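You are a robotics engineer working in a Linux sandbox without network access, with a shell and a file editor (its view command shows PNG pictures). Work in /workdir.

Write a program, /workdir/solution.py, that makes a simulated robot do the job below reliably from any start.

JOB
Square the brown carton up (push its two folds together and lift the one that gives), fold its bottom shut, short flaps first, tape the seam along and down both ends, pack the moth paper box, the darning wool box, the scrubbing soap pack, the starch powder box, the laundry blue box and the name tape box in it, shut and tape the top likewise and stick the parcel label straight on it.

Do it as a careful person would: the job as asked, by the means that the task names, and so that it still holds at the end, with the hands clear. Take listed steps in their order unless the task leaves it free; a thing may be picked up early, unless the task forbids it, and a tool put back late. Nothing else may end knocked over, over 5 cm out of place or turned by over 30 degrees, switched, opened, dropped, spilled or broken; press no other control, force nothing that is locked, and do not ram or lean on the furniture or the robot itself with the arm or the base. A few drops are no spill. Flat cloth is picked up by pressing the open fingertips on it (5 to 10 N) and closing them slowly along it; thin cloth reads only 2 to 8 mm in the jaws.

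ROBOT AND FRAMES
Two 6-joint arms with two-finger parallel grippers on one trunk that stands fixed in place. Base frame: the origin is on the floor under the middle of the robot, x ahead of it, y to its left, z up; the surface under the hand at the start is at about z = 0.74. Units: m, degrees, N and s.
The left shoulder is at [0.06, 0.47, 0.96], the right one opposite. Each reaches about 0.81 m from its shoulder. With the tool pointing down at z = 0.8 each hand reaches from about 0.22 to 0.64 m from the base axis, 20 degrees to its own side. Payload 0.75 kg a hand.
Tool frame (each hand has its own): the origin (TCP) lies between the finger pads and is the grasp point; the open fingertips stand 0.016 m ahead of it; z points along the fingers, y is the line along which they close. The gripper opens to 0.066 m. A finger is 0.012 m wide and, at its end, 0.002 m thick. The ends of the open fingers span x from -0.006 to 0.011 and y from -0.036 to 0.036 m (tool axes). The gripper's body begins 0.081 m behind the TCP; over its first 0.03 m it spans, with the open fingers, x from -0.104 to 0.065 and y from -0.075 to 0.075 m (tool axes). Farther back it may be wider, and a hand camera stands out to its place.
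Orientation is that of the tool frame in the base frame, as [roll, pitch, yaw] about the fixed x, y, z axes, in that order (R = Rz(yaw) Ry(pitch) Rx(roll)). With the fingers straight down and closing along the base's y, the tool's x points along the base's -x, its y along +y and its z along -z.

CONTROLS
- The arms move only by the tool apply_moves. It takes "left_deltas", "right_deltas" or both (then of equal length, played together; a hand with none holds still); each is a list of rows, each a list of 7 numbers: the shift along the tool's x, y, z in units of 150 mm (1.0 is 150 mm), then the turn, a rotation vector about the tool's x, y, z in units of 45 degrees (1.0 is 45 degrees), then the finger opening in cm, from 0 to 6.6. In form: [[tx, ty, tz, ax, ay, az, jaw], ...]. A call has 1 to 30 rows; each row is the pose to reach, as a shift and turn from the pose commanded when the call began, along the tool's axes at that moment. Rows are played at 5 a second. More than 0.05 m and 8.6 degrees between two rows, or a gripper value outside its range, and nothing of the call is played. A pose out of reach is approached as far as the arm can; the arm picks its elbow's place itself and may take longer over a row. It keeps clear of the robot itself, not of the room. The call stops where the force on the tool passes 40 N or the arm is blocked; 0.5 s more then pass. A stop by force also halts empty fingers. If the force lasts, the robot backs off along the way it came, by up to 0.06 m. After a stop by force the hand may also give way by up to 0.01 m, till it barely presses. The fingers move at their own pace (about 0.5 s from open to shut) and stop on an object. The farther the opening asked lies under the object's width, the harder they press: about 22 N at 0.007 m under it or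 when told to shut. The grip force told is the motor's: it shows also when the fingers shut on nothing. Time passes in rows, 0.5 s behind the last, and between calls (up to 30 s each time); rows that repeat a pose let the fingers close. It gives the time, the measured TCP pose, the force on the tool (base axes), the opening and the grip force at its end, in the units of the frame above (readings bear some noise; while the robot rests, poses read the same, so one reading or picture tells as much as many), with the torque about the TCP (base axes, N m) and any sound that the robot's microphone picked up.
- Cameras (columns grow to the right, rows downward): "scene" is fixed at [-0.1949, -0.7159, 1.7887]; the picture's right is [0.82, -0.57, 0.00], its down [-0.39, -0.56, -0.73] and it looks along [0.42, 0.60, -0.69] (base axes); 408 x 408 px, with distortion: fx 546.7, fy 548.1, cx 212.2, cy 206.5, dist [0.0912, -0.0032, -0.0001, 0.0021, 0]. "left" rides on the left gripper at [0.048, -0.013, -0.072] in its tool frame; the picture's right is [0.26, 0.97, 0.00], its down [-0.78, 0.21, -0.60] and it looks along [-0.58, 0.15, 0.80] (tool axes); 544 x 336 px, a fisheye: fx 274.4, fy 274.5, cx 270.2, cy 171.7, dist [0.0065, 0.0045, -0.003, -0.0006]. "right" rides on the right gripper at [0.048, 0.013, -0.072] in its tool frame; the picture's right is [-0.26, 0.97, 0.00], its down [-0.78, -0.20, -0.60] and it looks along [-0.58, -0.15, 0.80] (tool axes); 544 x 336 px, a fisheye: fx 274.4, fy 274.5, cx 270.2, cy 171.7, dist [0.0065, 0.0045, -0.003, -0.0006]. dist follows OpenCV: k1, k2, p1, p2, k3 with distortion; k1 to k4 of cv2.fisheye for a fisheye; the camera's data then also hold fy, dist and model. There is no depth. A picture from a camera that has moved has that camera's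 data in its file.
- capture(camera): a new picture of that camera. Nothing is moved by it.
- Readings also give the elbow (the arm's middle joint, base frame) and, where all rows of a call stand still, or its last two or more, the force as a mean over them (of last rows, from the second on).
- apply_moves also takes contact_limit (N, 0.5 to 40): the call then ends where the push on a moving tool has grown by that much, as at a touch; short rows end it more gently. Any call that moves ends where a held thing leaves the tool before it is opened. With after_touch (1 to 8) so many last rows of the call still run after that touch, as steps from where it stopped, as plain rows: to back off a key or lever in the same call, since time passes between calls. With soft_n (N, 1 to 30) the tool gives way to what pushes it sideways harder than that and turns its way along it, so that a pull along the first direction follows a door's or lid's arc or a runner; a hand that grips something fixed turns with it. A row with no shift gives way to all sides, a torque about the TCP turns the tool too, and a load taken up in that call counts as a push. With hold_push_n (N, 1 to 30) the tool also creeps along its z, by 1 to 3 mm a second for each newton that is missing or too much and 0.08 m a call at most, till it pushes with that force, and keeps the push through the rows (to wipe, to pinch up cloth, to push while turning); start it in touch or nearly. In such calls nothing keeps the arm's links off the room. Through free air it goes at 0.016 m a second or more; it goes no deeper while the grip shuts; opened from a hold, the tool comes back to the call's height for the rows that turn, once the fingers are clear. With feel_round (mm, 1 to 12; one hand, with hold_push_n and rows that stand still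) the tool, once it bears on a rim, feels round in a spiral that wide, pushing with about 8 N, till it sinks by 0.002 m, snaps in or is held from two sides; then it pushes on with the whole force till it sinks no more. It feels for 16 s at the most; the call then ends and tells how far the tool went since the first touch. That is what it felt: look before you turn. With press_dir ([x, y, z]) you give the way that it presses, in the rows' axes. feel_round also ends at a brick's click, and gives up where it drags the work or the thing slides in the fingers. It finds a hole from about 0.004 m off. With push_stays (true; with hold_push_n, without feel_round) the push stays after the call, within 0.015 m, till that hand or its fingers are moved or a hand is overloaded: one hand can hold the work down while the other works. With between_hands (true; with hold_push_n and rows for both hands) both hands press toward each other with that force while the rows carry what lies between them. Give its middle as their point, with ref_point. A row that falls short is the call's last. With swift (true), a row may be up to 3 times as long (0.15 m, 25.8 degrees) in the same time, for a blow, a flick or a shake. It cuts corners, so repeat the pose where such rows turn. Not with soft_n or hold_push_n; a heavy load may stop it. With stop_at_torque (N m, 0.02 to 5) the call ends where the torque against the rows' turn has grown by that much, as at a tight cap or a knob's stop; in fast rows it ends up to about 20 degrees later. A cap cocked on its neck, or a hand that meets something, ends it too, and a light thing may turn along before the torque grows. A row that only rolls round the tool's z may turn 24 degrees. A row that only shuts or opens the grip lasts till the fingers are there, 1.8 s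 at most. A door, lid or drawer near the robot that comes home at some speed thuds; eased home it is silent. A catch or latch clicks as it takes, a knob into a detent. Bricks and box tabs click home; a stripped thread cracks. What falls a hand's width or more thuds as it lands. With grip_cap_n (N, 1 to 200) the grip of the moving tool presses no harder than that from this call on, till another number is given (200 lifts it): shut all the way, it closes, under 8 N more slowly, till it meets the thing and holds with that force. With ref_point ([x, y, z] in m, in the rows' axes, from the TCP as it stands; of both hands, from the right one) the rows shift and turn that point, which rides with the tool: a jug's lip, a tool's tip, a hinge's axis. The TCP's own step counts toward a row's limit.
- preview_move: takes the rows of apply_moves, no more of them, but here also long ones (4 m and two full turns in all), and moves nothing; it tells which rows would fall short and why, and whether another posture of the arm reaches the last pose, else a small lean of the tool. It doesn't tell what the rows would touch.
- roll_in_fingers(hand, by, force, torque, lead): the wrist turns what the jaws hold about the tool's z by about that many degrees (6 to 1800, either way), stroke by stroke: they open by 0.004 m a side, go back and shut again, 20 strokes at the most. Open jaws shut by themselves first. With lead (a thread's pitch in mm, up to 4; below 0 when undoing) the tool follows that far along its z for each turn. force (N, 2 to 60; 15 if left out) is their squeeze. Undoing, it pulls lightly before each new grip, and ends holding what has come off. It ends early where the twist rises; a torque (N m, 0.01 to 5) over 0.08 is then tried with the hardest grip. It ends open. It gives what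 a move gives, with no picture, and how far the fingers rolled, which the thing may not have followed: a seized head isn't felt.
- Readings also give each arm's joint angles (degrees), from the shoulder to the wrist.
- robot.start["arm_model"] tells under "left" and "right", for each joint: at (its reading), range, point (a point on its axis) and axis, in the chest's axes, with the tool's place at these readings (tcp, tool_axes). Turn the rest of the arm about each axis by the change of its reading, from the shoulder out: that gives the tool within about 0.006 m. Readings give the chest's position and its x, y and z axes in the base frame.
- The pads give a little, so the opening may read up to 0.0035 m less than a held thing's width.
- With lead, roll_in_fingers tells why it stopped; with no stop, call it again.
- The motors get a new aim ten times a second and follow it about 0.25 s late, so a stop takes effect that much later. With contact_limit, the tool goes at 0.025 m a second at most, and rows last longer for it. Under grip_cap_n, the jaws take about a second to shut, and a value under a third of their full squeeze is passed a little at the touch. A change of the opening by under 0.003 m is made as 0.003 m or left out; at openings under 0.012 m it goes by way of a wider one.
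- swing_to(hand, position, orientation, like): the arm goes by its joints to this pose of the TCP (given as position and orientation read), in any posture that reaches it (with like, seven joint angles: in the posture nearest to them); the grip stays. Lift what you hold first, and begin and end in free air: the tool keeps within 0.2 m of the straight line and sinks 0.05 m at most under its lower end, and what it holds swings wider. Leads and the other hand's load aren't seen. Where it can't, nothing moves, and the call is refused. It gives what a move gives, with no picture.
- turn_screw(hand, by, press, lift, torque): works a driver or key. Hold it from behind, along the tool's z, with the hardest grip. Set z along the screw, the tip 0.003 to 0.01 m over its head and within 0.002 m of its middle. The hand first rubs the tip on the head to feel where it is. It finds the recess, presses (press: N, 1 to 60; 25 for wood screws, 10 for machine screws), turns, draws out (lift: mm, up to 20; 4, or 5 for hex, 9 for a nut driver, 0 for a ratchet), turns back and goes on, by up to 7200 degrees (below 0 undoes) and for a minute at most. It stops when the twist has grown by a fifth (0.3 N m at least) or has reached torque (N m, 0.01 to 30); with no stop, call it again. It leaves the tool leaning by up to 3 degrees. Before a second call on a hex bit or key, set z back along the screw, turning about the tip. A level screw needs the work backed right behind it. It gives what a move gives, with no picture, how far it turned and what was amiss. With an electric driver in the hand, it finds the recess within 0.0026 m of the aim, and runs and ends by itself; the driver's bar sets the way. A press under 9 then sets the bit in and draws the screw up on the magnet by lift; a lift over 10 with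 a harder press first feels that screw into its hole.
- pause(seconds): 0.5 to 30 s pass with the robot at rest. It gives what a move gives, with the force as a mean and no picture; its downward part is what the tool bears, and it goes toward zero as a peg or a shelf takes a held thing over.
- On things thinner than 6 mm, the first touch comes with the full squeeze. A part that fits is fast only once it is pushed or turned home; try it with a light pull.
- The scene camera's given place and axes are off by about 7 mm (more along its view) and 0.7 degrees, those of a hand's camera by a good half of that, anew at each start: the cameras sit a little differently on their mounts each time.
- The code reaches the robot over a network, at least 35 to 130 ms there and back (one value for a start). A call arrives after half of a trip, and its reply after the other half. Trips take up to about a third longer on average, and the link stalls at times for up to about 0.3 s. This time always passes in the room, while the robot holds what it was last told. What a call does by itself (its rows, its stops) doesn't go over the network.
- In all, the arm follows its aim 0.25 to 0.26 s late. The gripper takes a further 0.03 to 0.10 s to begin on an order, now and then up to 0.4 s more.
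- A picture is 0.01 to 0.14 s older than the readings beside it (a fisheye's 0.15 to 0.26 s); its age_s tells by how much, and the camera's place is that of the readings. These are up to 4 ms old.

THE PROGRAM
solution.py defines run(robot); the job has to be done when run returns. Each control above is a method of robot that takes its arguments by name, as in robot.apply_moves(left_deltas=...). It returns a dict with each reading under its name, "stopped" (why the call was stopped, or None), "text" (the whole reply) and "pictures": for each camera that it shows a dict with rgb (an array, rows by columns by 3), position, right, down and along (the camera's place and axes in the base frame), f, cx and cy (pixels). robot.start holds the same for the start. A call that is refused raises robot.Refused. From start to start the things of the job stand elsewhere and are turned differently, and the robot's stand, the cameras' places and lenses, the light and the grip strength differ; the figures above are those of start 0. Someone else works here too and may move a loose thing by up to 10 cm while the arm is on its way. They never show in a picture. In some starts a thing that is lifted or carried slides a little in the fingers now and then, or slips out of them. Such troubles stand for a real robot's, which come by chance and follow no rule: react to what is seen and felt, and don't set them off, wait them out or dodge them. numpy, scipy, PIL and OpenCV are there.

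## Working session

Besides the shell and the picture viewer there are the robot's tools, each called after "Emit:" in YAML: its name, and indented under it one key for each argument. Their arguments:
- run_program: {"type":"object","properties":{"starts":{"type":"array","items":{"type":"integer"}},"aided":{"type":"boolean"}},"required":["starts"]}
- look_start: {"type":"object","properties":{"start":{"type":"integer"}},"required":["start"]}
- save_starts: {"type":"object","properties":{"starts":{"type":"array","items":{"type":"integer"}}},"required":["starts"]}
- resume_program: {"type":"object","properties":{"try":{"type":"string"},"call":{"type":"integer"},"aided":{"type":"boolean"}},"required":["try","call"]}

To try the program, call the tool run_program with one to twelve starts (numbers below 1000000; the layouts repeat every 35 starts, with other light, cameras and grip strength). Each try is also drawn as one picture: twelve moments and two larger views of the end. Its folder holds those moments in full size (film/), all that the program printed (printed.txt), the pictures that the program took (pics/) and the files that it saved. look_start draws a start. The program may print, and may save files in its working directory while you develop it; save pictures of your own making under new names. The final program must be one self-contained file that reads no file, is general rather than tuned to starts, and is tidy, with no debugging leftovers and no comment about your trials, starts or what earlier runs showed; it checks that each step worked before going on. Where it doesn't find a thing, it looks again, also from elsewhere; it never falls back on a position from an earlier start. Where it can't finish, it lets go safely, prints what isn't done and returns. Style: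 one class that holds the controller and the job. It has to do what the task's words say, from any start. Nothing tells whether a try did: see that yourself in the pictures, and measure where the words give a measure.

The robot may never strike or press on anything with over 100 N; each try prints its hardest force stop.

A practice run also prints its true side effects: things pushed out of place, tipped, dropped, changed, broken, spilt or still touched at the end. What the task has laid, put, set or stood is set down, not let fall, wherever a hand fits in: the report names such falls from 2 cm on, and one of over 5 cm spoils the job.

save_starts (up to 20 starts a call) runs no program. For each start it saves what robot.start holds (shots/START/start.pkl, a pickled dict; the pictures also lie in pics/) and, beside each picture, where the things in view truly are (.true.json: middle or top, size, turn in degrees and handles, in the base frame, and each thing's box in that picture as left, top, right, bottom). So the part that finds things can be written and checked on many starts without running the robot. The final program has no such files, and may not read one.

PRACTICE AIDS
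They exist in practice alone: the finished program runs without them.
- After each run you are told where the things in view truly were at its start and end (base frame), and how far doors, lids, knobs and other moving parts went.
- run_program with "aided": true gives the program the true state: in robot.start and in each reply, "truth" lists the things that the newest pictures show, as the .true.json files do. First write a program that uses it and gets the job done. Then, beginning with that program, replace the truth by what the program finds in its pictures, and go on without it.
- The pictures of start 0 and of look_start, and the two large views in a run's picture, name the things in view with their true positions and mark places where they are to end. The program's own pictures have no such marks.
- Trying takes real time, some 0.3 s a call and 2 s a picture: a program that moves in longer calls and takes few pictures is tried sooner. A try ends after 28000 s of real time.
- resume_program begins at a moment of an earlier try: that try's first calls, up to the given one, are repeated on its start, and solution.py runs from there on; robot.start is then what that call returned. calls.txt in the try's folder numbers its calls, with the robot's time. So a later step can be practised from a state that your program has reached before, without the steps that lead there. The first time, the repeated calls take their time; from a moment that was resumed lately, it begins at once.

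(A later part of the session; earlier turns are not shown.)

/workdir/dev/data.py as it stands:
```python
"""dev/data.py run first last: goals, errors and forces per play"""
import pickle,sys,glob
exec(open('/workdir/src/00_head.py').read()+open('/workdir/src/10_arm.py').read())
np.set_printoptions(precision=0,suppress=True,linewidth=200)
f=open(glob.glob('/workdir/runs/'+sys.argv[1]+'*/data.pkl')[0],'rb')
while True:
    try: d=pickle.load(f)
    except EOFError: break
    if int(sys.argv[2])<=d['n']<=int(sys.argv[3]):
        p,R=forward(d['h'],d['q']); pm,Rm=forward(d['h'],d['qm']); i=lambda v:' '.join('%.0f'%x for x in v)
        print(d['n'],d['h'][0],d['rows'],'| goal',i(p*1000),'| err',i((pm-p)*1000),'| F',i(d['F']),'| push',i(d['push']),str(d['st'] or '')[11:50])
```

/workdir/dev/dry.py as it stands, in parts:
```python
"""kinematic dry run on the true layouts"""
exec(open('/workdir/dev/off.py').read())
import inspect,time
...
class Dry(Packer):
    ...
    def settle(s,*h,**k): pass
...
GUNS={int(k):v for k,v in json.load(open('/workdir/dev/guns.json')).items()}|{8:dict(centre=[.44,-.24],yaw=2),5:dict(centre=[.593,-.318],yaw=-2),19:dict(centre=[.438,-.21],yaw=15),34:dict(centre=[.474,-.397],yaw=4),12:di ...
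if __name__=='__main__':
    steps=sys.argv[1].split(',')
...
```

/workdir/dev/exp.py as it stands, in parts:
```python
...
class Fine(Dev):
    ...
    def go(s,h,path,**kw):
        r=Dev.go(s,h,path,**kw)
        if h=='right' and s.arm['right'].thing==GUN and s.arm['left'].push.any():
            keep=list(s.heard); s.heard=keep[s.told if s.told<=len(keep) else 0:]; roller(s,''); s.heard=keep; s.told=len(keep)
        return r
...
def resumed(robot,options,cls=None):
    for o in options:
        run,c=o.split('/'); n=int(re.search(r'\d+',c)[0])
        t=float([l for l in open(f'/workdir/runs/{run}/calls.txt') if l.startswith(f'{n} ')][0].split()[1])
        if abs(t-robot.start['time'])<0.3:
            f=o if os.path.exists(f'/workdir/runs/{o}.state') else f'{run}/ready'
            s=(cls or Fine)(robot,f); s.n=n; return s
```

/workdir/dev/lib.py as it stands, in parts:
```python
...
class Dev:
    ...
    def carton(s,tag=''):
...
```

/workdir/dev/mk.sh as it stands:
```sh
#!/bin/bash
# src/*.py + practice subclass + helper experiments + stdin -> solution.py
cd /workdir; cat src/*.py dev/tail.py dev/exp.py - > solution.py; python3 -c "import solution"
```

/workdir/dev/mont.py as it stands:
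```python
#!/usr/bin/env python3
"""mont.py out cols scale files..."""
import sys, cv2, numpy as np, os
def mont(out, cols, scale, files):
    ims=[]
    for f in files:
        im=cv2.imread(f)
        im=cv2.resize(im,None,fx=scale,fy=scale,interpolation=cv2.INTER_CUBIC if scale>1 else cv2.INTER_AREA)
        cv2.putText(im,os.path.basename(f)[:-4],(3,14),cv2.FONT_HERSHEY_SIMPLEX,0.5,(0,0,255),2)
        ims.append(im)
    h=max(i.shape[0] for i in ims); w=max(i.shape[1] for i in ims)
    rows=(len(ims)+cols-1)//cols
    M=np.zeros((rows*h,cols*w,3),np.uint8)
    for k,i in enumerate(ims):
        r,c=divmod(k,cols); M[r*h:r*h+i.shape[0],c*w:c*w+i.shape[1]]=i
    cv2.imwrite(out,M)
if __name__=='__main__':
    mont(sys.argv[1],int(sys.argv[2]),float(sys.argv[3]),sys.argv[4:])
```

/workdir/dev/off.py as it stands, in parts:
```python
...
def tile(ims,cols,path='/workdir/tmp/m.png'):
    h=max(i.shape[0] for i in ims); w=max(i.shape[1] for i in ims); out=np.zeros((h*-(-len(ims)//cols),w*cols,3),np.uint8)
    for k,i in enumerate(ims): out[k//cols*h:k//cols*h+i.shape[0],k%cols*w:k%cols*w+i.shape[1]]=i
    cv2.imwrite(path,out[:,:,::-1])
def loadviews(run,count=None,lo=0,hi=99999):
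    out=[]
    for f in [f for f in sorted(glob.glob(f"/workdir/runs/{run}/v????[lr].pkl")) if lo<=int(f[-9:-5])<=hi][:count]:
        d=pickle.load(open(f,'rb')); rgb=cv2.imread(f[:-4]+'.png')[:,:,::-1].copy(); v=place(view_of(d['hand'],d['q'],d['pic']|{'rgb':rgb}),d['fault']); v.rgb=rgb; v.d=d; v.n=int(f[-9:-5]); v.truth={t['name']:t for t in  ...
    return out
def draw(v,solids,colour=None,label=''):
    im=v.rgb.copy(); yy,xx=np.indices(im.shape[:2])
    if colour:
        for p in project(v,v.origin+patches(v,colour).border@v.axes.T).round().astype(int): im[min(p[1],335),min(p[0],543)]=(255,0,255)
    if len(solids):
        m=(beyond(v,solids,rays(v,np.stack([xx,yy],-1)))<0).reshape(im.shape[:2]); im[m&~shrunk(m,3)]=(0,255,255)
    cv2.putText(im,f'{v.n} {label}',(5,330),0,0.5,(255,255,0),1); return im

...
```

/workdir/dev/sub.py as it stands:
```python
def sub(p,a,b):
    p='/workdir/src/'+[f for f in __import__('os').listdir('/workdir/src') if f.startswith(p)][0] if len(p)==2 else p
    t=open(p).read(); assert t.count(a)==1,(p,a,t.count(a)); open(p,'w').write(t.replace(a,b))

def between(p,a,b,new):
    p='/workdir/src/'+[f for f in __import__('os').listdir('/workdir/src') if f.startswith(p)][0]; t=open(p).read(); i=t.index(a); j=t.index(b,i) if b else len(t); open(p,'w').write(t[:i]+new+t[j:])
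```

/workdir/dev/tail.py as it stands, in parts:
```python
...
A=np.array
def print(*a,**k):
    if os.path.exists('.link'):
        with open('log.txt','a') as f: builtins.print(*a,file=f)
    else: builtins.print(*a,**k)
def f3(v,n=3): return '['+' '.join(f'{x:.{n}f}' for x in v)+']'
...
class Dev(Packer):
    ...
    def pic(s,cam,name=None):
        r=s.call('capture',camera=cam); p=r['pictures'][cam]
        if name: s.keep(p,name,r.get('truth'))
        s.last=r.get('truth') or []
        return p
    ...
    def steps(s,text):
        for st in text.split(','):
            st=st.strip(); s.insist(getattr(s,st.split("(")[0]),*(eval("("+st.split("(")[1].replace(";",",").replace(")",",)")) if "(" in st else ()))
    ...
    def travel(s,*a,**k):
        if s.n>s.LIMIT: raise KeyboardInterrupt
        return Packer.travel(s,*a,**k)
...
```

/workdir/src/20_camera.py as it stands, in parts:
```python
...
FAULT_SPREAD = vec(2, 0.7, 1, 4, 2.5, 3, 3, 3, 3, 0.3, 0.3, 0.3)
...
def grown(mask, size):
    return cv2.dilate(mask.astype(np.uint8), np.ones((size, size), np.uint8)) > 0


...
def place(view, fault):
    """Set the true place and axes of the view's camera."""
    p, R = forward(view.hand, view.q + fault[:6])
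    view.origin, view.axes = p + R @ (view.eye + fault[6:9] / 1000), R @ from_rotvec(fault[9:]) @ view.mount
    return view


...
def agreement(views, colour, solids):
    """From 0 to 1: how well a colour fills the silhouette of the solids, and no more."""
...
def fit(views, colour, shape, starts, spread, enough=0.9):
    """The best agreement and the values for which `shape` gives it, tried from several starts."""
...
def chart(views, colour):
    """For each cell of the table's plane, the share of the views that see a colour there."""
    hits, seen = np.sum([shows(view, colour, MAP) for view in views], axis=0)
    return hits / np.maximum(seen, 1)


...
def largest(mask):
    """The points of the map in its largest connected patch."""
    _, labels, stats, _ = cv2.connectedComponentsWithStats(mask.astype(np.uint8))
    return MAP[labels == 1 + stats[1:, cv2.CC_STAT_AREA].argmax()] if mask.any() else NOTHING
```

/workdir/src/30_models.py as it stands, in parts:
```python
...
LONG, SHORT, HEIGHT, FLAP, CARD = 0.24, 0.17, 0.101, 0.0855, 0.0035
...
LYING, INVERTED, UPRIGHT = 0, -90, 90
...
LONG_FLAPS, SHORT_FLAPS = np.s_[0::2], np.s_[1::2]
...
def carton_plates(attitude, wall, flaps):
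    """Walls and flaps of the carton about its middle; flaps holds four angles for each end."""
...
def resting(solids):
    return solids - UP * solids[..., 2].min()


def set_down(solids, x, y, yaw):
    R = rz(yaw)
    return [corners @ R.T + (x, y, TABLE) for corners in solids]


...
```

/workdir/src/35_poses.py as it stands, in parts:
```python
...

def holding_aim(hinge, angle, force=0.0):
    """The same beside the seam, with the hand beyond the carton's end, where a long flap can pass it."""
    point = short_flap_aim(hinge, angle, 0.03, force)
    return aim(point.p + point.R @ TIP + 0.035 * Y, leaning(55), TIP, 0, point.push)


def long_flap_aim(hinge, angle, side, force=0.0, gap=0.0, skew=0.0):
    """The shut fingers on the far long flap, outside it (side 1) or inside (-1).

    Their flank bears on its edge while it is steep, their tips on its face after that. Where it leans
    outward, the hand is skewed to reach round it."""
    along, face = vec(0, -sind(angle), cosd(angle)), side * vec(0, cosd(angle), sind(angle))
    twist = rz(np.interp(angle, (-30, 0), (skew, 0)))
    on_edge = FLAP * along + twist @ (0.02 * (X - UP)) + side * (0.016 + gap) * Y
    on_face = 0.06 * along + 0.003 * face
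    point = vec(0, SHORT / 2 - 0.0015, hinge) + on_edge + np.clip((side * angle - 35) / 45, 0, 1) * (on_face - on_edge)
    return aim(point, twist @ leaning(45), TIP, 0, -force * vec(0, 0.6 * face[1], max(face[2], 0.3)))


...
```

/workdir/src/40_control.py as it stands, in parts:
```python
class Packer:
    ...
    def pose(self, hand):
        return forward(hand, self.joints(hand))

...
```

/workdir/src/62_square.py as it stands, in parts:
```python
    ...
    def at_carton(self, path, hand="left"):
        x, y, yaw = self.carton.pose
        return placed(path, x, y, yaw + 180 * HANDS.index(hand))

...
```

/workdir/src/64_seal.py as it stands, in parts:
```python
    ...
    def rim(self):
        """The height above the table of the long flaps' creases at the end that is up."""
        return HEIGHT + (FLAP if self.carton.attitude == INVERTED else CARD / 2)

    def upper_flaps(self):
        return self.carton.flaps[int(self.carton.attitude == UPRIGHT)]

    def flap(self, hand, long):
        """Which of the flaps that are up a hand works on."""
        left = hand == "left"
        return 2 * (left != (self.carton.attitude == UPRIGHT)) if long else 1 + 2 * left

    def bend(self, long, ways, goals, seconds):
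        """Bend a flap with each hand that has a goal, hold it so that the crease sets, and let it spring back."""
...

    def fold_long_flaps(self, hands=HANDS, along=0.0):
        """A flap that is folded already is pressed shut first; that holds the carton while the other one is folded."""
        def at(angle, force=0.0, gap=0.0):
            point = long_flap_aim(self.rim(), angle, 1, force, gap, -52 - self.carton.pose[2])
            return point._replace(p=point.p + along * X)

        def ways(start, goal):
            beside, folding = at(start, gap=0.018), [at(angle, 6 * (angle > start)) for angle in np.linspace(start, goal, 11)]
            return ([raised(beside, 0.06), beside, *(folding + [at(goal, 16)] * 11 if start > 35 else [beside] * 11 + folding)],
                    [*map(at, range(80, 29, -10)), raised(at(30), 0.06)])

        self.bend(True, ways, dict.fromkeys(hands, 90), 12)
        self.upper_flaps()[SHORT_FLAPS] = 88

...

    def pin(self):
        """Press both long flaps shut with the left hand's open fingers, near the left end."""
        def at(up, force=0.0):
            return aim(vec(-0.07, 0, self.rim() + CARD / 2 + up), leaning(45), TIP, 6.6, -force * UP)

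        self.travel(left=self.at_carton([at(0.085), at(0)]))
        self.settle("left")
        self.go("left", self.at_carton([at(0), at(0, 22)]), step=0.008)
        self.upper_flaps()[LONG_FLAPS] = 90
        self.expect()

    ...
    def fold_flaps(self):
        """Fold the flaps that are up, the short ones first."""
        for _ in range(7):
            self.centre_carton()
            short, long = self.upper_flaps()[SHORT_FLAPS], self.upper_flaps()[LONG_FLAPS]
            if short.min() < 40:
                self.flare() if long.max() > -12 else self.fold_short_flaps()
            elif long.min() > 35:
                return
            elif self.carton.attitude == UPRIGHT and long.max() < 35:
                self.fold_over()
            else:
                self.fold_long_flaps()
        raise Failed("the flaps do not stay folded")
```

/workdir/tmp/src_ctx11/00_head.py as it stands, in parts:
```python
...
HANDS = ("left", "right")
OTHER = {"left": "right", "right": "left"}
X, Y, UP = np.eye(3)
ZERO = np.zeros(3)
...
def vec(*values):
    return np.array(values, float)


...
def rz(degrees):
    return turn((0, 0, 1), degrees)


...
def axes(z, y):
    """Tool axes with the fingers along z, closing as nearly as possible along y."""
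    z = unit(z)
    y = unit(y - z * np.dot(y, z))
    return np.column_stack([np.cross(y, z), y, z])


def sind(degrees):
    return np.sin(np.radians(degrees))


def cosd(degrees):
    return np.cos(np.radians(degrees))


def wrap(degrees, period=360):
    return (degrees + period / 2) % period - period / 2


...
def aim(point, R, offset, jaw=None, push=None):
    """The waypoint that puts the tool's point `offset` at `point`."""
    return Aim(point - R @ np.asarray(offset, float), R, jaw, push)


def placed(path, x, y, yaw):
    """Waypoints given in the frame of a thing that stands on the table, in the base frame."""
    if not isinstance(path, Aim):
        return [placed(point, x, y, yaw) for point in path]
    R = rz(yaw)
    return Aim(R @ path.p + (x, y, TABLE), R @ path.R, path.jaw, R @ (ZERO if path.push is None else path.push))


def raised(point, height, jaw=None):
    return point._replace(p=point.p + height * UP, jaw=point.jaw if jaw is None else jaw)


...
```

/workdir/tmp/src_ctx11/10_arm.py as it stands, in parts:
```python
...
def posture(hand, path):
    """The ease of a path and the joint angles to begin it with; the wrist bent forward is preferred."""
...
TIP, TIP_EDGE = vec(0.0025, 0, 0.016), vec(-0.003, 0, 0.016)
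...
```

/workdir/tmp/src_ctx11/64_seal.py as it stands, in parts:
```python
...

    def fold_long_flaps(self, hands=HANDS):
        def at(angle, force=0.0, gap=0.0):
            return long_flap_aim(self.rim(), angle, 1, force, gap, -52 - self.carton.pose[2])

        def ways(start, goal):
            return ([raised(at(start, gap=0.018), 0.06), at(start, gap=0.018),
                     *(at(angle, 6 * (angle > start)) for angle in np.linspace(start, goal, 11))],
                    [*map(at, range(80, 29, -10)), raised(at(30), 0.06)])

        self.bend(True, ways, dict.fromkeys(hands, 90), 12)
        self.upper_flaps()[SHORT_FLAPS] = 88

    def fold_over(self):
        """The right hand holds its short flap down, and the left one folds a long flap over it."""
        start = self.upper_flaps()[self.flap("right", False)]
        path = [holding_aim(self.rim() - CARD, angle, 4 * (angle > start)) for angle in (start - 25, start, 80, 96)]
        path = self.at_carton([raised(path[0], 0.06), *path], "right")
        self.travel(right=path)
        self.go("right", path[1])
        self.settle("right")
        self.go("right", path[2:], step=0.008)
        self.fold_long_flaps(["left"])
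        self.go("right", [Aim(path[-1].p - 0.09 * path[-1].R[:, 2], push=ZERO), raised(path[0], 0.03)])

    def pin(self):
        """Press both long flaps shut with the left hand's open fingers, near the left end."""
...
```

```bash
cd /workdir; cat > tmp/e1.py <<'E'
exec(open('/workdir/dev/sub.py').read())
between('64','    def fold_long_flaps(self','    def pin(self)','''    def fold_long_flaps(self, hands=HANDS):
        def at(angle, force=0.0, gap=0.0):
            return long_flap_aim(self.rim(), angle, 1, force, gap, -52 - self.carton.pose[2])

        def ways(start, goal):
            return ([raised(at(start, gap=0.018), 0.06), at(start, gap=0.018),
                     *(at(angle, 6 * (angle > start)) for angle in np.linspace(start, goal, 11))],
                    [*map(at, range(80, 29, -10)), raised(at(30), 0.06)])

        self.bend(True, ways, dict.fromkeys(hands, 90), 12)
        self.upper_flaps()[SHORT_FLAPS] = 88

    def fold_over(self, hand, long):
        """One hand holds its short or its long flap down, and with it the carton, while the other one folds a long flap."""
        start = self.upper_flaps()[self.flap(hand, long)]
        path = [holding_aim(self.rim(), long, *stage) for stage in ((start - 25, 0), (start, 0), (80, 8), (92, 16))]
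        path = self.at_carton([raised(path[0], 0.06), *path], hand)
        self.travel(**{hand: path})
        self.go(hand, path[1])
        self.settle(hand)
        self.go(hand, path[2:], step=0.008)
        self.fold_long_flaps([OTHER[hand]])
        self.go(hand, [path[-1]._replace(push=ZERO), *path[2::-1]], step=0.012)

''')
sub('64','''            elif self.carton.attitude == UPRIGHT and long.max() < 35:
                self.fold_over()
''','''            elif long.max() > 35:
                self.fold_over(max(HANDS, key=lambda hand: self.upper_flaps()[self.flap(hand, True)]), True)
            elif short.min() < 75:
                self.fold_over(min(HANDS, key=lambda hand: self.upper_flaps()[self.flap(hand, False)]), False)
''')
between('35','def holding_aim(','def long_flap_aim(','''def holding_aim(hinge, long, angle, force=0.0):
    """Upright fingertips on the far long flap or on the short one, where the other long flap and hand can pass them."""
    if long:
        point = vec(-0.075, SHORT / 2 - 0.045 * sind(angle), hinge + 0.045 * cosd(angle))
    else:
        point = vec(0.035 * sind(angle) - LONG / 2, 0.045, hinge - CARD + 0.035 * cosd(angle))
    return aim(point + 0.003 * UP, axes(-UP, X), TIP, 5.0 * long, -force * UP)


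''')
E
python3 tmp/e1.py; python3 - <<'E'
exec(open('/workdir/dev/off.py').read())
a=holding_aim(.103,True,90); print(a.R[:,0])
for h,l in (('left',True),('right',False),('right',True),('left',False)):
    p=[placed(holding_aim(.103,l,an),.39,.015,-86+180*HANDS.index(h)) for an in (30,92)]
    print(h,l,posture(h,p),p[0].R[:,0].round(2))
E
```

```text
[0. 1. 0.]
left True (1.0, array([  44.35034074,   40.83759671,   58.1252354 ,   -0.        ,
         81.03716789, -131.64965926])) [1.   0.07 0.  ]
right False (1.0, array([52.18473514, 29.30401037, 80.85774774,  0.        , 69.83824189,
       48.18473514])) [-1.   -0.07  0.  ]
right True (1.0, array([55.85192972, 30.4107877 , 76.51735353,  0.        , 73.07185876,
       51.85192972])) [-1.   -0.07  0.  ]
left False (1.0, array([  43.76126449,   34.19187795,   72.38492451,   -0.        ,
         73.42319753, -132.23873551])) [1.   0.07 0.  ]
```

```bash
cd /workdir; sed -i 's/vec(0.035 \* sind(angle) - LONG \/ 2, 0.045,/vec(0.035 * sind(angle) - LONG \/ 2, 0.04,/' src/35_poses.py; cat >> dev/exp.py <<'E'
class Step(Dev):
    quiet=True; fine=False
    def move(s,left=None,right=None,**kw):
        P={h:p for h,p in zip(HANDS,(left,right)) if p is not None}
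        if not s.fine or any(isinstance(p,Aim) for p in P.values()): return Dev.move(s,left,right,**kw)
        n=len(next(iter(P.values())))
        for i in range(0,n,s.fine):
            r=Dev.move(s,**{h:p[i:i+s.fine] for h,p in P.items()},**kw); s.probe(list(P))
            if r: return r
    def probe(s,hands):
        s.pic('scene',f'{s.n:04d}_s'); o=[]
        for t in s.last:
            n=t['name']
            if n=='brown carton': c=A(t['centre']); o.append(f"C{f3(c[:2])} {t['yaw']:.0f}")
            elif n.startswith('brown carton') and 'flap' in n and ('top' in n)==(s.carton.attitude==UPRIGHT) and 'now' in t: o.append(n.split()[2][:2]+f"={t['now']:.0f}")
        print(s.n,*sorted(o),*[f"{h[0]} tip{f3(s.point(h,TIP))} e{f3((s.pose(h)[0]-s.arm[h].p)*1000,0)} F{f3(s.now[h+'_wrist_force'],0)}" for h in hands])
E
dev/mk.sh <<'E'
class T(Step):
    def fold_long_flaps(s,*a):
        s.fine=2; s.probe([]); Step.fold_long_flaps(s,*a); s.fine=False
def trial(robot):
    s=resumed(robot,['110_start44/c587','110_start66/c528'],T); s.TRIES=1; s.steps('fold_flaps')
E
```

```text
(no output)
```

Emit:
resume_program:
  try: "110_start66"
  call: 528
  aided: true

```text
start 66: the program ran to its end; ended at 1394 s after 91 calls; force stops 0; side effects: none; picture: runs/111_start66/film.png
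truly, at the start (base frame, m): brown carton middle [0.4, 0.185, 0.742], turned -90.0 degrees; moth paper box middle [0.511, 0.366, 0.752], turned 26.0 degrees; brown carton inside top [0.355, 0.185, 0.828], turned -90.0 degrees; darning wool box middle [0.526, 0.59, 0.755], turned -1.0 degrees; scrubbing soap pack middle [0.364, 0.372, 0.757], turned -146.0 degrees; starch powder box middle [0.596, 0.477, 0.759], turned 36.0 degrees; laundry blue box middle [0.49, 0.476, 0.755], turned -108.0 degrees; name tape box middle [0.376, 0.573, 0.753], turned 171.0 degrees; parcel label middle [0.46, -0.355, 0.815], turned -90.0 degrees; brown carton back bottom flap middle [0.306, 0.015, 0.752], turned to 0.0 degrees (shut 90.0, open 0.0); brown carton back wall middle [0.4, 0.015, 0.752], turned to 178.0 degrees (shut 90.0, open 0.0); brown carton front bottom flap middle [0.306, 0.185, 0.742], turned to 0.0 degrees (shut 90.0, open 0.0); brown carton left bottom flap middle [0.31, 0.22, 0.749], turned to 0.0 degrees (shut 90.0, open 0.0); brown carton back top flap middle [0.494, 0.015, 0.752], turned to 0.0 degrees (shut 90.0, open 0.0); brown carton left wall middle [0.4, 0.22, 0.749], turned to 2.0 degrees (shut 90.0, open 0.0); brown carton front top flap middle [0.494, 0.185, 0.742], turned to 0.0 degrees (shut 90.0, open 0.0)
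truly, at the end (base frame, m): brown carton middle [0.285, -0.017, 0.792], turned 95.0 degrees; brown carton inside top [0.371, -0.009, 0.748], turned 95.0 degrees; darning wool box middle [0.418, -0.082, 0.762], turned -84.0 degrees; scrubbing soap pack middle [0.42, -0.084, 0.794], turned -85.0 degrees; laundry blue box middle [0.412, 0.001, 0.761], turned 97.0 degrees; parcel label middle [0.46, -0.355, 0.815], turned -90.0 degrees; brown carton front top flap middle [0.32, -0.014, 0.869], turned to 53.3 degrees (shut 90.0, open 0.0); brown carton left top flap middle [0.379, -0.088, 0.841], turned to 87.9 degrees (shut 90.0, open 0.0); brown carton right top flap middle [0.364, 0.068, 0.838], turned to 91.5 degrees (shut 90.0, open 0.0); brown carton back top flap middle [0.424, -0.006, 0.869], turned to 52.8 degrees (shut 90.0, open 0.0); brown carton right wall middle [0.361, 0.111, 0.792], turned to 90.5 degrees (shut 90.0, open 0.0); brown carton left wall middle [0.382, -0.131, 0.792], turned to 90.5 degrees (shut 90.0, open 0.0); brown carton back wall middle [0.458, -0.003, 0.792], turned to 89.5 degrees (shut 90.0, open 0.0); brown carton right bottom flap middle [0.364, 0.068, 0.745], turned to 89.7 degrees (shut 90.0, open 0.0); brown carton left bottom flap middle [0.379, -0.088, 0.745], turned to 89.7 degrees (shut 90.0, open 0.0); brown carton front bottom flap middle [0.328, -0.013, 0.742], turned to 90.0 degrees (shut 90.0, open 0.0)
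truly, parts that move: brown carton back bottom flap turns from 90 (shut) to 0 (open) degrees: 0 at the start, -49.3 to 90.3 on the way, 90 at the end; brown carton back wall turns from 90 (shut) to 0 (open) degrees: 178 at the start, 45 to 178 on the way, 89.5 at the end; brown carton front bottom flap turns from 90 (shut) to 0 (open) degrees: 0 at the start, -50.1 to 90.4 on the way, 90 at the end; brown carton left bottom flap turns from 90 (shut) to 0 (open) degrees: 0 at the start, 0 to 149.8 on the way, 89.7 at the end; brown carton back top flap turns from 90 (shut) to 0 (open) degrees: 0 at the start, -51.4 to 90.6 on the way, 52.8 at the end; brown carton left wall turns from 90 (shut) to 0 (open) degrees: 2 at the start, 2 to 135 on the way, 90.5 at the end; brown carton front top flap turns from 90 (shut) to 0 (open) degrees: 0 at the start, -48.6 to 90.3 on the way, 53.3 at the end; brown carton left top flap turns from 90 (shut) to 0 (open) degrees: 0 at the start, -0.2 to 108.1 on the way, 87.9 at the end
```

```bash
cd /workdir; cut -c1-170 runs/111_start66/log.txt | grep -v "^   T"
```

```text
--- fold_flaps call 528 t=1226
  carton 532 [0.380 -0.006] -86 wall 91 [-25 -0 -24 -1] views 2
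  carton 545 [0.379 -0.007] -86 wall 90 [-26 62 -24 90] views 2
551 C[0.290 -0.015] 93 fr=-24 le=107
557 C[0.290 -0.015] 93 ba=1 fr=-24 le=108 l tip[0.500 -0.025 0.913] e[-7 -6 7] F[-1 1 2]
559 C[0.290 -0.015] 93 ba=23 fr=-24 le=108 l tip[0.455 -0.029 0.906] e[-11 -8 -1] F[6 -4 1]
561 C[0.288 -0.016] 94 ba=41 fr=-24 le=108 ri=92 l tip[0.430 -0.026 0.893] e[-4 -3 -2] F[7 -6 2]
563 C[0.285 -0.016] 95 ba=62 fr=-24 le=108 ri=92 l tip[0.414 -0.013 0.876] e[1 3 1] F[5 -3 4]
565 C[0.285 -0.016] 95 ba=81 fr=-24 le=108 ri=92 l tip[0.404 -0.005 0.858] e[-1 1 1] F[3 -4 5]
567 C[0.285 -0.016] 95 ba=90 fr=-24 le=108 ri=92 l tip[0.402 -0.005 0.848] e[-0 0 2] F[-1 3 13]
570 C[0.285 -0.016] 95 ba=74 fr=-24 le=108 ri=92 l tip[0.408 -0.009 0.864] e[2 1 1] F[-0 0 -0]
572 C[0.285 -0.016] 95 ba=62 fr=-24 le=108 ri=92 l tip[0.414 -0.017 0.875] e[-1 1 -5] F[-2 2 2]
574 C[0.285 -0.016] 95 ba=54 fr=-24 le=108 ri=92 l tip[0.436 -0.022 0.892] e[-1 1 -5] F[-3 3 -0]
576 C[0.285 -0.016] 95 ba=54 fr=-24 le=108 l tip[0.437 -0.023 0.950] e[-0 -0 -6] F[-1 -0 -2]
  carton 583 [0.374 -0.006] -85 wall 91 [52 88 -23 88] views 2
589 ba=90 fr=-24 le=90 ri=92
595 C[0.285 -0.017] 95 ba=90 fr=-2 ri=92 r tip[0.253 0.006 0.913] e[1 3 6] F[-2 5 5]
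597 C[0.285 -0.017] 95 ba=90 fr=20 le=90 ri=92 r tip[0.295 0.006 0.907] e[6 0 1] F[-3 -1 4]
599 C[0.285 -0.017] 95 ba=90 fr=41 le=90 ri=92 r tip[0.322 0.009 0.892] e[1 -0 -2] F[-6 -2 4]
601 C[0.285 -0.017] 95 ba=90 fr=67 le=90 ri=92 r tip[0.342 0.002 0.872] e[1 1 -2] F[-3 -1 6]
603 C[0.285 -0.017] 95 ba=90 fr=86 le=90 ri=92 r tip[0.348 -0.007 0.853] e[-1 1 -4] F[0 4 6]
605 C[0.285 -0.017] 95 ba=90 fr=90 le=90 ri=92 r tip[0.348 -0.007 0.847] e[-3 1 2] F[-3 -5 15]
608 C[0.285 -0.017] 95 ba=90 fr=76 le=90 ri=92 r tip[0.350 -0.005 0.864] e[2 -0 1] F[-0 -0 0]
610 C[0.285 -0.017] 95 ba=90 fr=62 le=90 ri=92 r tip[0.339 0.003 0.877] e[2 -1 -3] F[-1 0 -1]
612 C[0.285 -0.017] 95 ba=90 fr=53 le=90 ri=92 r tip[0.318 0.007 0.892] e[1 -2 -5] F[3 3 -2]
614 C[0.285 -0.017] 95 ba=90 fr=53 ri=92 r tip[0.317 0.009 0.953] e[0 0 -3] F[0 -0 -2]
  carton 619 [0.375 -0.006] -85 wall 91 [53 88 53 88] views 2
CHECKPOINT c619 call 619
```

```bash
cd /workdir; python3 dev/data.py 110_start59 126 130; grep -v "^   T" runs/110_start41/log.txt | tail -22 | cut -c1-130; python3 dev/data.py 110_start41 153 159;  ls runs/110_start41/film runs/110_start45 | head -50 | tr '\n' ' '; cat runs/110_start45/log.txt | cut -c1-150 | head -20
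```

```text
127 l 12 | goal 386 167 849 | err -2 -1 -3 | F 1 -0 2 | push 0 0 0 
128 r 16 | goal 384 -289 886 | err 0 1 -4 | F 0 1 1 | push 0 0 0 
130 l 6 | goal 386 188 852 | err -2 -2 1 | F 3 -1 -2 | push 0 0 0 
  see 88 tape gun ok [0.407 -0.235] 23 err [0 6] 1 
  see 91 tape gun ok [0.408 -0.234] 23 err [1 7] 1 
  see 108 tape gun ok [0.356 -0.512] -45 err [4 5] 1 
  see 112 name tap ok [0.612 0.150] 67 err [-4 14] 0 
Mishap: the name tape box has moved.
--- let_go call 112 t=311
  see 116 name tap ok [0.612 0.150] 68 err [-4 14] 1 
  see 125 name tap ok [0.574 0.165] 65 err [-5 11] 1 
CHECKPOINT c125 call 125
--- square call 125 t=331
  carton 129 [0.400 0.061] -86 wall 3 [0 0 0 0] views 2
  carton 155 [0.398 -0.056] -85 wall 14 [0 0 0 0] views 2
  >> 159 stopped in row 2 (right hand): the force on the tool passed its limit at 48 N (the readings are from after the stop); the
Mishap: a hand ran into something.
--- let_go call 159 t=400
  carton 165 [0.398 -0.056] -85 wall 14 [0 0 0 0] views 2
  >> 169 stopped in row 2 (right hand): the force on the tool passed its limit at 44 N (the readings are from after the stop); the
Mishap: a hand ran into something.
--- let_go call 169 t=420
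  carton 175 [0.398 -0.056] -85 wall 14 [0 0 0 0] views 2
  >> 179 stopped in row 2 (right hand): the force on the tool passed its limit at 41 N (the readings are from after the stop); the
Stopped: a hand ran into something. Not done: square the carton, turn it bottom up, fold the bottom, tape the bottom, make room, t
154 r 6 | goal 340 -247 1023 | err -1 -6 -0 | F -0 -0 -3 | push 0 0 0 
156 l 13 | goal 377 169 849 | err -2 1 0 | F 1 -0 2 | push 0 0 0 
157 r 15 | goal 422 -287 874 | err -2 4 -2 | F 1 0 1 | push 0 0 0 
158 l 3 | goal 377 169 769 | err 3 -3 -0 | F -2 2 2 | push 0 0 0 
158 r 3 | goal 422 -287 794 | err 2 0 11 | F -11 -3 26 | push 0 0 0 
runs/110_start41/film: 00_0s.png 01_20s.png 02_48s.png 03_67s.png 04_94s.png 05_120s.png 06_162s.png 07_196s.png 08_262s.png 09_311s.png 10_389s.png 11_450s.png  runs/110_start45: calls.txt data.pkl film film.png log.txt pics printed.txt solution.py v0002l.pkl v0002l.png v0004r.pkl v0004r.png v0007l.pkl v0007l.png v0009l.pkl v0009l.png v0011l.pkl v0011l.png v0013l.pkl v0013l.png v0015l.pkl v0015l.png v0018l.pkl v0018l.png v0021l.pkl v0021l.png v0024r.pkl v0024r.png v0027r.pkl v0027r.png v0029r.pkl v0029r.png v0031r.pkl v0031r.png v0033r.pkl --- survey call 0 t=0
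Mishap: the flat carton was not found.
--- let_go call 117 t=318
Mishap: the flat carton was not found.
--- let_go call 236 t=644
Stopped: the flat carton was not found. Not done: find the things, make room, square the carton, turn it bottom up, fold the bottom, tape the bottom, 
```

View /workdir/runs/110_start41/film.png

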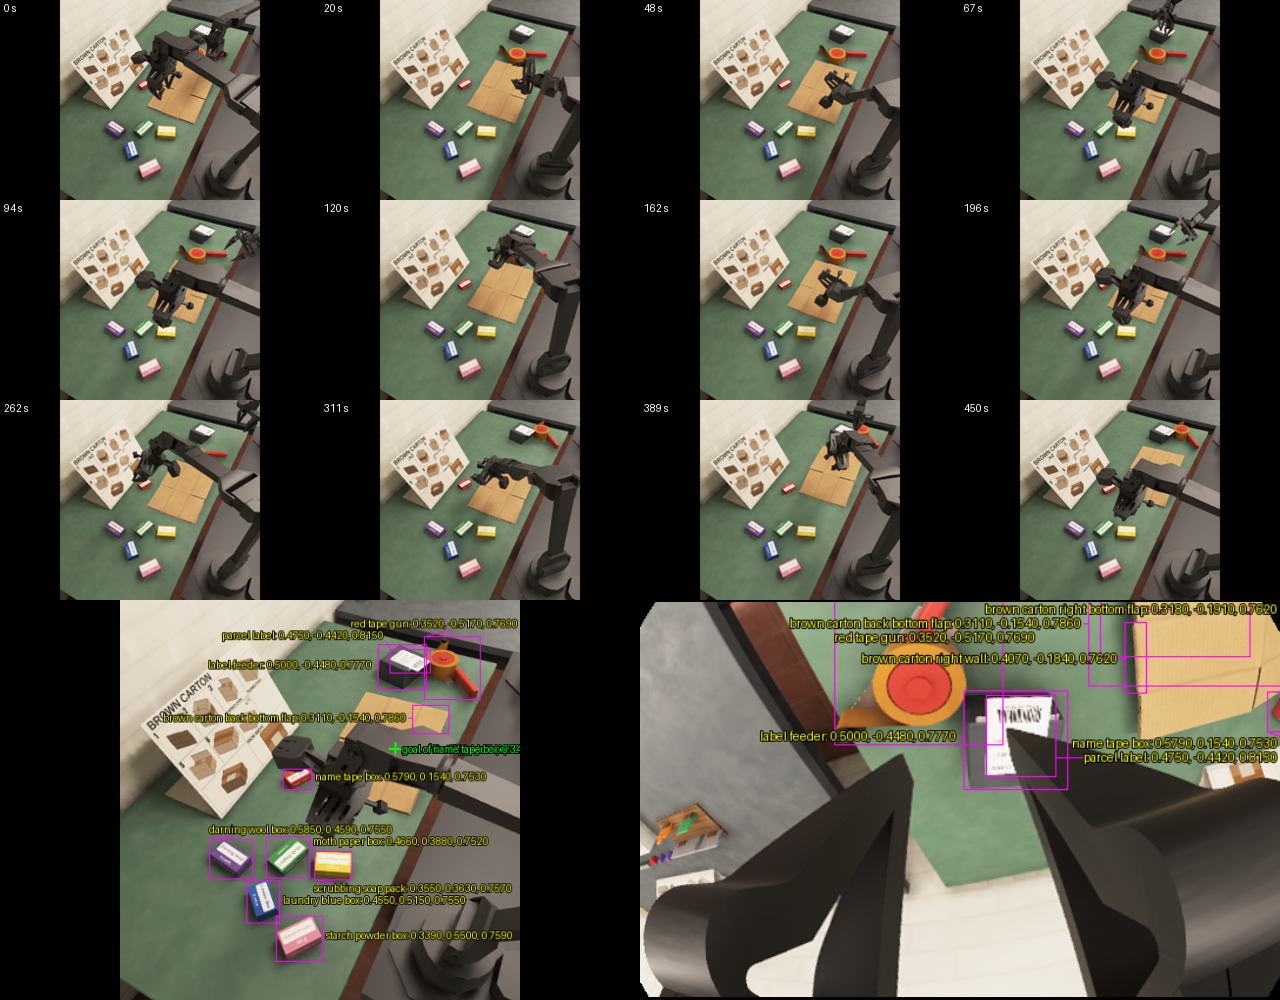

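```bash
cd /workdir; cat src/20_camera.py; python3 dev/mont.py tmp/m.png 4 0.6 runs/110_start45/v000[2479]?.png runs/110_start45/v001[135]l.png runs/110_start45/v002[479]r.png runs/110_start45/v003[13]r.png
```

```text
# ---------------------------------------------------------------- hand cameras

# How far an arm may truly be from its readings: six joints (degrees), its camera's place (mm) and axes (degrees).
FAULT_SPREAD = vec(2, 0.7, 1, 4, 2.5, 3, 3, 3, 3, 0.3, 0.3, 0.3)
GRID = np.s_[2::4, 2::4]


def grown(mask, size):
    return cv2.dilate(mask.astype(np.uint8), np.ones((size, size), np.uint8)) > 0


def shrunk(mask, size):
    return ~grown(~mask, size)


def opened(mask, size):
    """The mask without its thin parts."""
    return mask & grown(shrunk(mask, size + 1), size + 3)


def hulls(mask):
    """The mask with each of its patches filled out to its convex hull."""
    filled = np.zeros(mask.shape, np.uint8)
    for contour in cv2.findContours(mask.astype(np.uint8), cv2.RETR_EXTERNAL, cv2.CHAIN_APPROX_SIMPLE)[0]:
        hull = cv2.convexHull(contour)
        cv2.fillPoly(filled, [hull if cv2.contourArea(hull) < 3 * cv2.contourArea(contour) else contour], 1)
    return filled > 0


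def colours(rgb):
    """Masks of the things' colours, and of the dark grey of the robot, which may hide them."""
    h, s, v = cv2.split(cv2.cvtColor(cv2.GaussianBlur(rgb.astype(np.float32) / 255, (3, 3), 0.7), cv2.COLOR_RGB2HSV))

    def tone(first, last, saturation, value=0.2):
        return ((h - first) % 360 < (last - first) % 360) & (s > saturation) & (v > value)

    green, white, red = tone(80, 180, 0.09), (s < 0.16) & (v > 0.62), tone(350, 14, 0.45)
    vivid = green & (s > (np.median(s[green]) if green.any() else 0.2) + 0.11)
    printed = {"green": vivid, "purple": tone(245, 300, 0.2), "blue": tone(195, 240, 0.3), "red": red,
               "yellow": tone(42, 80, 0.65) | tone(47, 80, 0.52) | tone(56, 80, 0.38), "pink": tone(315, 2, 0.17, 0.3) & ~red}
    _, panels, stats, _ = cv2.connectedComponentsWithStats(np.uint8((white | (s < 0.3) & (v > 0.7)) & ~green), connectivity=4)
    masks = {"table": green & ~vivid, "white": white & ~green, "saturation": s, "gun": hulls(red),
             "grey": grown(shrunk((v < 0.56) & ((s < 0.27) | (s * v < 0.09)) & ~green | (v < 0.15), 5), 5)}
    dark = (v < 0.2) & ~tone(80, 180, 0.09, 0.13)
    for name, mask in printed.items():
        core = shrunk(mask, 3)
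        touching = np.bincount(panels[grown(core, 7)], minlength=len(stats))
        own = touching > 1.2 * np.sqrt(stats[:, cv2.CC_STAT_AREA])
        masks[name] = hulls(mask | (panels > 0) & own[panels] | dark & grown(core, 11))
    masks["carton"] = opened((tone(24, 60, 0.24, 0.22) | tone(40, 64, 0.16, 0.92)) & ~masks["yellow"], 4)
    masks["printed"] = np.any([masks[name] for name in printed], axis=0) | white & grown(hulls(masks["carton"]), 15)
    masks["grey"] |= grown(shrunk(tone(20, 75, 0.2, 0) & (v <= 0.24), 3), 3)
    return masks


def view_of(hand, q, picture):
    """A picture with its camera's place in the tool frame; q are the joint angles as they read."""
    p, R = forward(hand, q)
    camera = Rotation.from_matrix(np.column_stack([picture[key] for key in ("right", "down", "along")])).as_matrix()
    view = SimpleNamespace(hand=hand, q=q, eye=R.T @ (picture["position"] - p), mount=R.T @ camera, patches={},
                           lens=np.array([[picture["f"], 0, picture["cx"]], [0, picture["fy"], picture["cy"]], [0, 0, 1]]),
                           dist=np.asarray(picture["dist"], float), masks=colours(picture["rgb"]))
    rows, columns = np.indices(picture["rgb"].shape[:2])
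    view.rays = rays(view, np.stack([columns[GRID], rows[GRID]], axis=-1))
    return view


def place(view, fault):
    """Set the true place and axes of the view's camera."""
    p, R = forward(view.hand, view.q + fault[:6])
    view.origin, view.axes = p + R @ (view.eye + fault[6:9] / 1000), R @ from_rotvec(fault[9:]) @ view.mount
    return view


def rays(view, pixels):
    """Directions of pixels in the camera's axes."""
    flat = cv2.fisheye.undistortPoints(np.asarray(pixels, float).reshape(-1, 1, 2), view.lens, view.dist)[:, 0]
    directions = np.column_stack([flat, np.ones(len(flat))])
    return directions / np.linalg.norm(directions, axis=1, keepdims=True)


def project(view, points):
    """Pixels of points given in the base frame."""
    x, y, z = np.moveaxis((np.asarray(points) - view.origin) @ view.axes, -1, 0)
    radius = np.hypot(x, y) + 1e-12
    angle = np.minimum(np.arctan2(radius, z), 1.5)
    scale = angle * np.polyval([*view.dist[::-1], 1], angle ** 2) / radius
    return np.stack([x * scale, y * scale], axis=-1) * np.diag(view.lens)[:2] + view.lens[:2, 2]


def shows(view, colour, points):
    """How much of a colour the points show, and which of them can be seen at all."""
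    column, row = np.moveaxis(np.rint(project(view, points)).astype(int), -1, 0)
    height, width = view.masks[colour].shape
    inside = (column >= 0) & (column < width) & (row >= 0) & (row < height)
    column, row = column * inside, row * inside
    return inside * view.masks[colour][row, column], inside & ~view.masks["grey"][row, column]


def patches(view, colour):
    """A colour's patches: their areas and middles, the grid cells they fill and the rays along their borders.

    Borders are left out where the robot or the picture's edge cuts a patch off."""
    if colour not in view.patches:
        mask = shrunk(grown(view.masks[colour], 3), 3).astype(np.uint8)
        cut = np.pad(grown(view.masks["grey"] & (colour != "white"), 7)[3:-3, 3:-3], 3, constant_values=True)
        found, filled = SimpleNamespace(middles=[], border=NOTHING), np.zeros_like(mask)
        hollow = colour == "carton"
        for contour in cv2.findContours(mask, cv2.RETR_LIST if hollow else cv2.RETR_EXTERNAL, cv2.CHAIN_APPROX_NONE)[0]:
            area, contour = cv2.contourArea(contour), contour[:, 0]
            if area > (600 if hollow else 50):
                along = np.roll(contour, -2, axis=0) - np.roll(contour, 2, axis=0)
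                outward = along[:, ::-1] * (-1, 1) / (np.linalg.norm(along, axis=1, keepdims=True) + 1e-9)
                border = rays(view, contour + 0.45 * outward)
                found.middles.append((area, unit(border.mean(axis=0))))
                found.border = np.vstack([found.border, border[~cut[contour[:, 1], contour[:, 0]]][::2]])
                cv2.drawContours(filled, [contour], 0, 1, cv2.FILLED)
        found.cells = (filled & (mask | ~view.masks["table"]) if hollow else filled)[GRID].ravel() > 0
        view.patches[colour] = found
    return view.patches[colour]


def beyond(view, solids, directions):
    """How many pixels the rays pass outside the silhouette of some convex solids; negative inside."""
    distances = []
    for corners in solids:
        corners = (corners - view.origin) @ view.axes
        middle = unit(corners.mean(axis=0))
        flat = corners[:, :2] - np.outer(corners @ middle, middle[:2])
        hull = corners[cv2.convexHull(np.float32(flat / np.maximum(corners @ middle, 1e-3)[:, None]), returnPoints=False)[:, 0]]
        planes = np.cross(hull, np.roll(hull, -1, axis=0))
        planes /= np.linalg.norm(planes, axis=1, keepdims=True) * -np.sign(planes.sum(axis=0) @ middle) + 1e-15
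        distances.append((directions @ planes.T).max(axis=1))
    return np.min(distances, axis=0) * view.lens[0, 0]


def adjust(residuals, start, spread, scales):
    """Robust least squares on pixel residuals, held near `start` by the given spreads."""
    x = np.array(start, float)
    for scale in scales:
        now = residuals(x)
        slopes = np.column_stack([(residuals(x + step) - now) / 0.01 for step in np.diag(0.01 * spread)])
        weighted = slopes.T * (0.1 / scale ** 2 / (1 + (now / (2 * scale)) ** 2) ** 2)
        x -= spread * np.linalg.solve(weighted @ slopes + np.eye(len(x)), weighted @ now + (x - start) / spread)
    return x


def agreement(views, colour, solids):
    """From 0 to 1: how well a colour fills the silhouette of the solids, and no more."""
    inside, around = [], []
    for view in views:
        cells, distances = patches(view, colour).cells, beyond(view, solids, view.rays)
        hidden = (view.masks["grey"] & (colour != "white") | view.masks["printed"] & (colour == "carton"))[GRID].ravel()
        inside.append(cells[(distances < -1.5) & ~hidden])
        around.append(cells[(distances > 1.5) & (distances < 7) & ~hidden])
    inside, around = np.concatenate(inside), np.concatenate(around)
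    return inside.sum() / (len(inside) + 1) * (~around).sum() / (len(around) + 1)


def fit(views, colour, shape, starts, spread, enough=0.9):
    """The best agreement and the values for which `shape` gives it, tried from several starts."""
    best = -1, None
    for x in starts:
        for gate, scales in ((45, (24, 16, 12, 8)), (20, (8, 4, 4)), (7, (2, 2, 1, 1))):
            solids, borders = shape(x), [patches(view, colour).border for view in views]
            borders = [border[np.abs(beyond(view, solids, border)) < gate] for view, border in zip(views, borders)]

            def residuals(values):
                moved = shape(values)
                return np.concatenate([beyond(view, moved, border) for view, border in zip(views, borders)])

            x = adjust(residuals, x, spread, scales)
        best = max(best, (agreement(views, colour, shape(x)), x), key=lambda pair: pair[0])
        if best[0] > enough:
            break
    return best


def spots(views, colour, height, count=3):
    """Where on the table the largest patches of a colour lie, taken at some height above it."""
    found = []
    for view in views:
        for area, middle in patches(view, colour).middles:
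            ray = view.axes @ middle
            reach = (TABLE + height - view.origin[2]) / min(ray[2], -1e-3)
            x, y, _ = view.origin + reach * ray
            if 0.2 < x < 0.8 and abs(y) < 0.85:
                found.append((area * min(reach, 0.5) ** 2, x, y))
    return [(x, y) for _, x, y in sorted(found, reverse=True)[:count]]


MAP = np.stack(np.meshgrid(np.arange(0.1, 0.95, 0.005), np.arange(-0.9, 0.9, 0.005), [TABLE], indexing="ij"), -1)[:, :, 0]


def chart(views, colour):
    """For each cell of the table's plane, the share of the views that see a colour there."""
    hits, seen = np.sum([shows(view, colour, MAP) for view in views], axis=0)
    return hits / np.maximum(seen, 1)


def on_map(mask, points):
    """What a mask over the map holds at these points."""
    cells = np.rint((points[:, :2] - MAP[0, 0, :2]) / 0.005).astype(int)
    inside = ((cells >= 0) & (cells < mask.shape)).all(axis=1)
    return inside * mask[tuple(cells.T * inside)]


def under(block, margin=0.0):
    """The cells of the map that a block covers."""
    return block.distances(MAP.reshape(-1, 3)).reshape(MAP.shape[:2]) < margin


def largest(mask):
    """The points of the map in its largest connected patch."""
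    _, labels, stats, _ = cv2.connectedComponentsWithStats(mask.astype(np.uint8))
    return MAP[labels == 1 + stats[1:, cv2.CC_STAT_AREA].argmax()] if mask.any() else NOTHING
```

View /workdir/tmp/m.png

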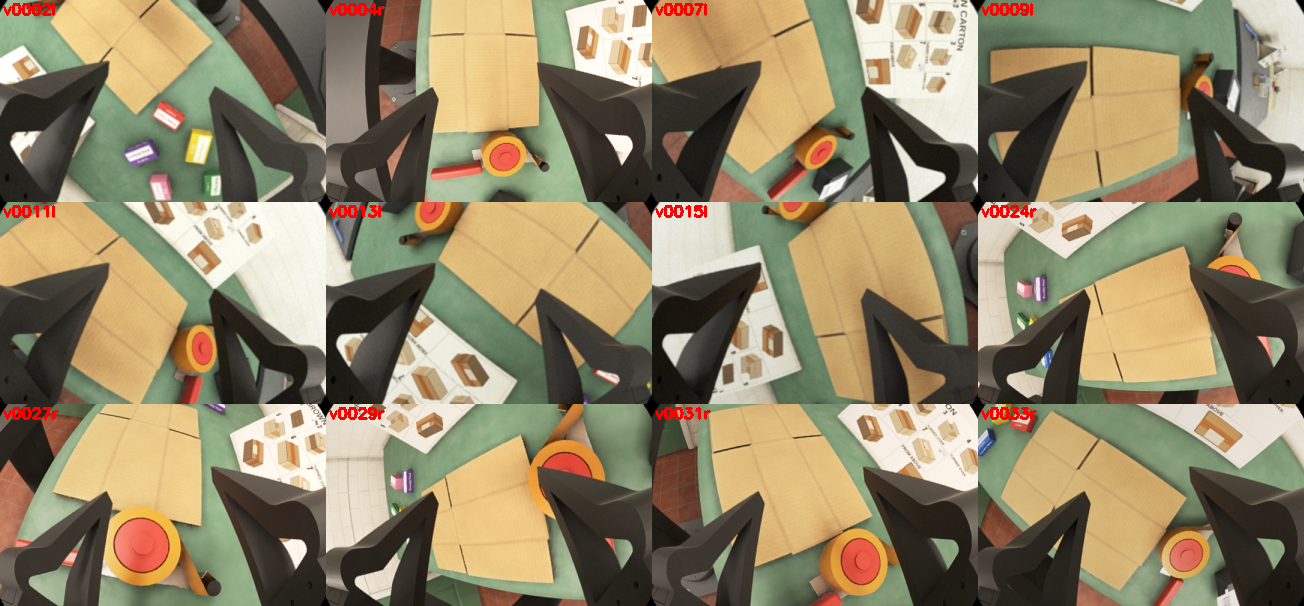

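```bash
cd /workdir; cat > tmp/cal.py <<'E'
exec(open('/workdir/dev/off.py').read())
flat=resting(carton_plates(LYING,2.0,np.zeros((2,4))))
def cal(run,lo=0,count=16):
    views=loadviews(run,count,lo)
    for v in views: place(v,np.zeros(12))
    sheet = cv2.morphologyEx(np.uint8(grown(chart(views, "carton") > 0.5, 3)), cv2.MORPH_OPEN, cv2.getStructuringElement(cv2.MORPH_ELLIPSE, (31, 31)))
    middle, size, angle = cv2.minAreaRect(np.float32(largest(sheet > 0)[:, :2]))
    yaw = wrap(angle + 90 * (size[0] > size[1]), 180) - 90
    def shape(x):
        for view in views: place(view, x[3:].reshape(2, 12)[HANDS.index(view.hand)])
        return set_down(flat, *x[:3])
    sc, x = fit(views, "carton", shape, [vec(*middle, yaw, *np.zeros(24))], vec(0.03, 0.03, 10, *FAULT_SPREAD, *FAULT_SPREAD))
    ag=[agreement([view], "carton", shape(x)) for view in views]
    t=[v.truth['brown carton inside'] for v in views if 'brown carton inside' in v.truth][0]; c=A(t['top'])+0.085*rz(t['yaw'])[:,0]+0.045*rz(t['yaw'])[:,1]
    print(run,'init',f3(middle),f3(size),'%.0f'%yaw,'fit',f3(x[:3]),'true',f3(c[:2]),t['yaw'],'score %.2f'%sc); print('   ',f3(ag,2)); print('    L',f3(x[3:15],1),'R',f3(x[15:],1))
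    return views,shape(x),ag
if __name__=='__main__':
    for r in ('110_start41','110_start64','110_start45'): V,S,ag=cal(r)
    tile([cv2.resize(draw(v,S,'carton','%.2f'%a),None,fx=.6,fy=.6,interpolation=cv2.INTER_AREA) for v,a in zip(V,ag)],4)
E
python3 tmp/cal.py
```

```text
110_start41 init [0.405 0.011] [0.305 0.453] -89 fit [0.387 0.037 -86.096] true [0.402 0.052] -87.0 score 0.83
    [0.93 0.72 0.99 0.81 0.94 0.89 0.91 0.99 0.85 0.74 0.76 0.71 0.81 0.72 0.71 0.80]
    L [2.1 0.1 0.1 -2.9 1.9 3.6 0.8 -2.2 3.8 0.7 -1.1 0.0] R [1.6 0.5 -0.9 4.2 -1.7 -0.4 -3.5 -3.2 13.8 -0.3 -0.8 0.0]
110_start64 init [0.461 0.033] [0.318 0.459] -71 fit [0.456 0.031 -74.734] true [0.456 0.034] -74.0 score 0.94
    [0.88 0.99 0.95 0.88 0.86 0.94 0.98 0.95 0.92 0.94 0.94 0.99 0.94 0.96 0.91 0.96]
    L [1.0 0.4 -0.3 -1.0 -0.9 3.4 -8.9 0.4 5.9 -0.0 -0.2 0.0] R [-1.1 -0.1 0.1 2.3 0.8 -3.0 -0.9 0.1 0.2 -0.3 -0.1 -0.0]
110_start45 init [0.438 -0.031] [0.311 0.501] -88 fit [0.436 0.001 -87.339] true [0.438 -0.001] -88.0 score 0.92
    [0.98 0.79 0.88 0.96 0.93 0.92 0.92 0.89 0.92 0.87 0.87 0.86 0.91 0.95 0.98 0.96]
    L [1.4 0.2 0.0 -4.4 0.9 0.4 0.3 1.4 4.0 -0.0 -0.0 -0.0] R [2.4 0.3 -0.0 -5.1 -0.9 4.6 -0.0 -0.2 5.0 -0.4 0.0 0.0]
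```

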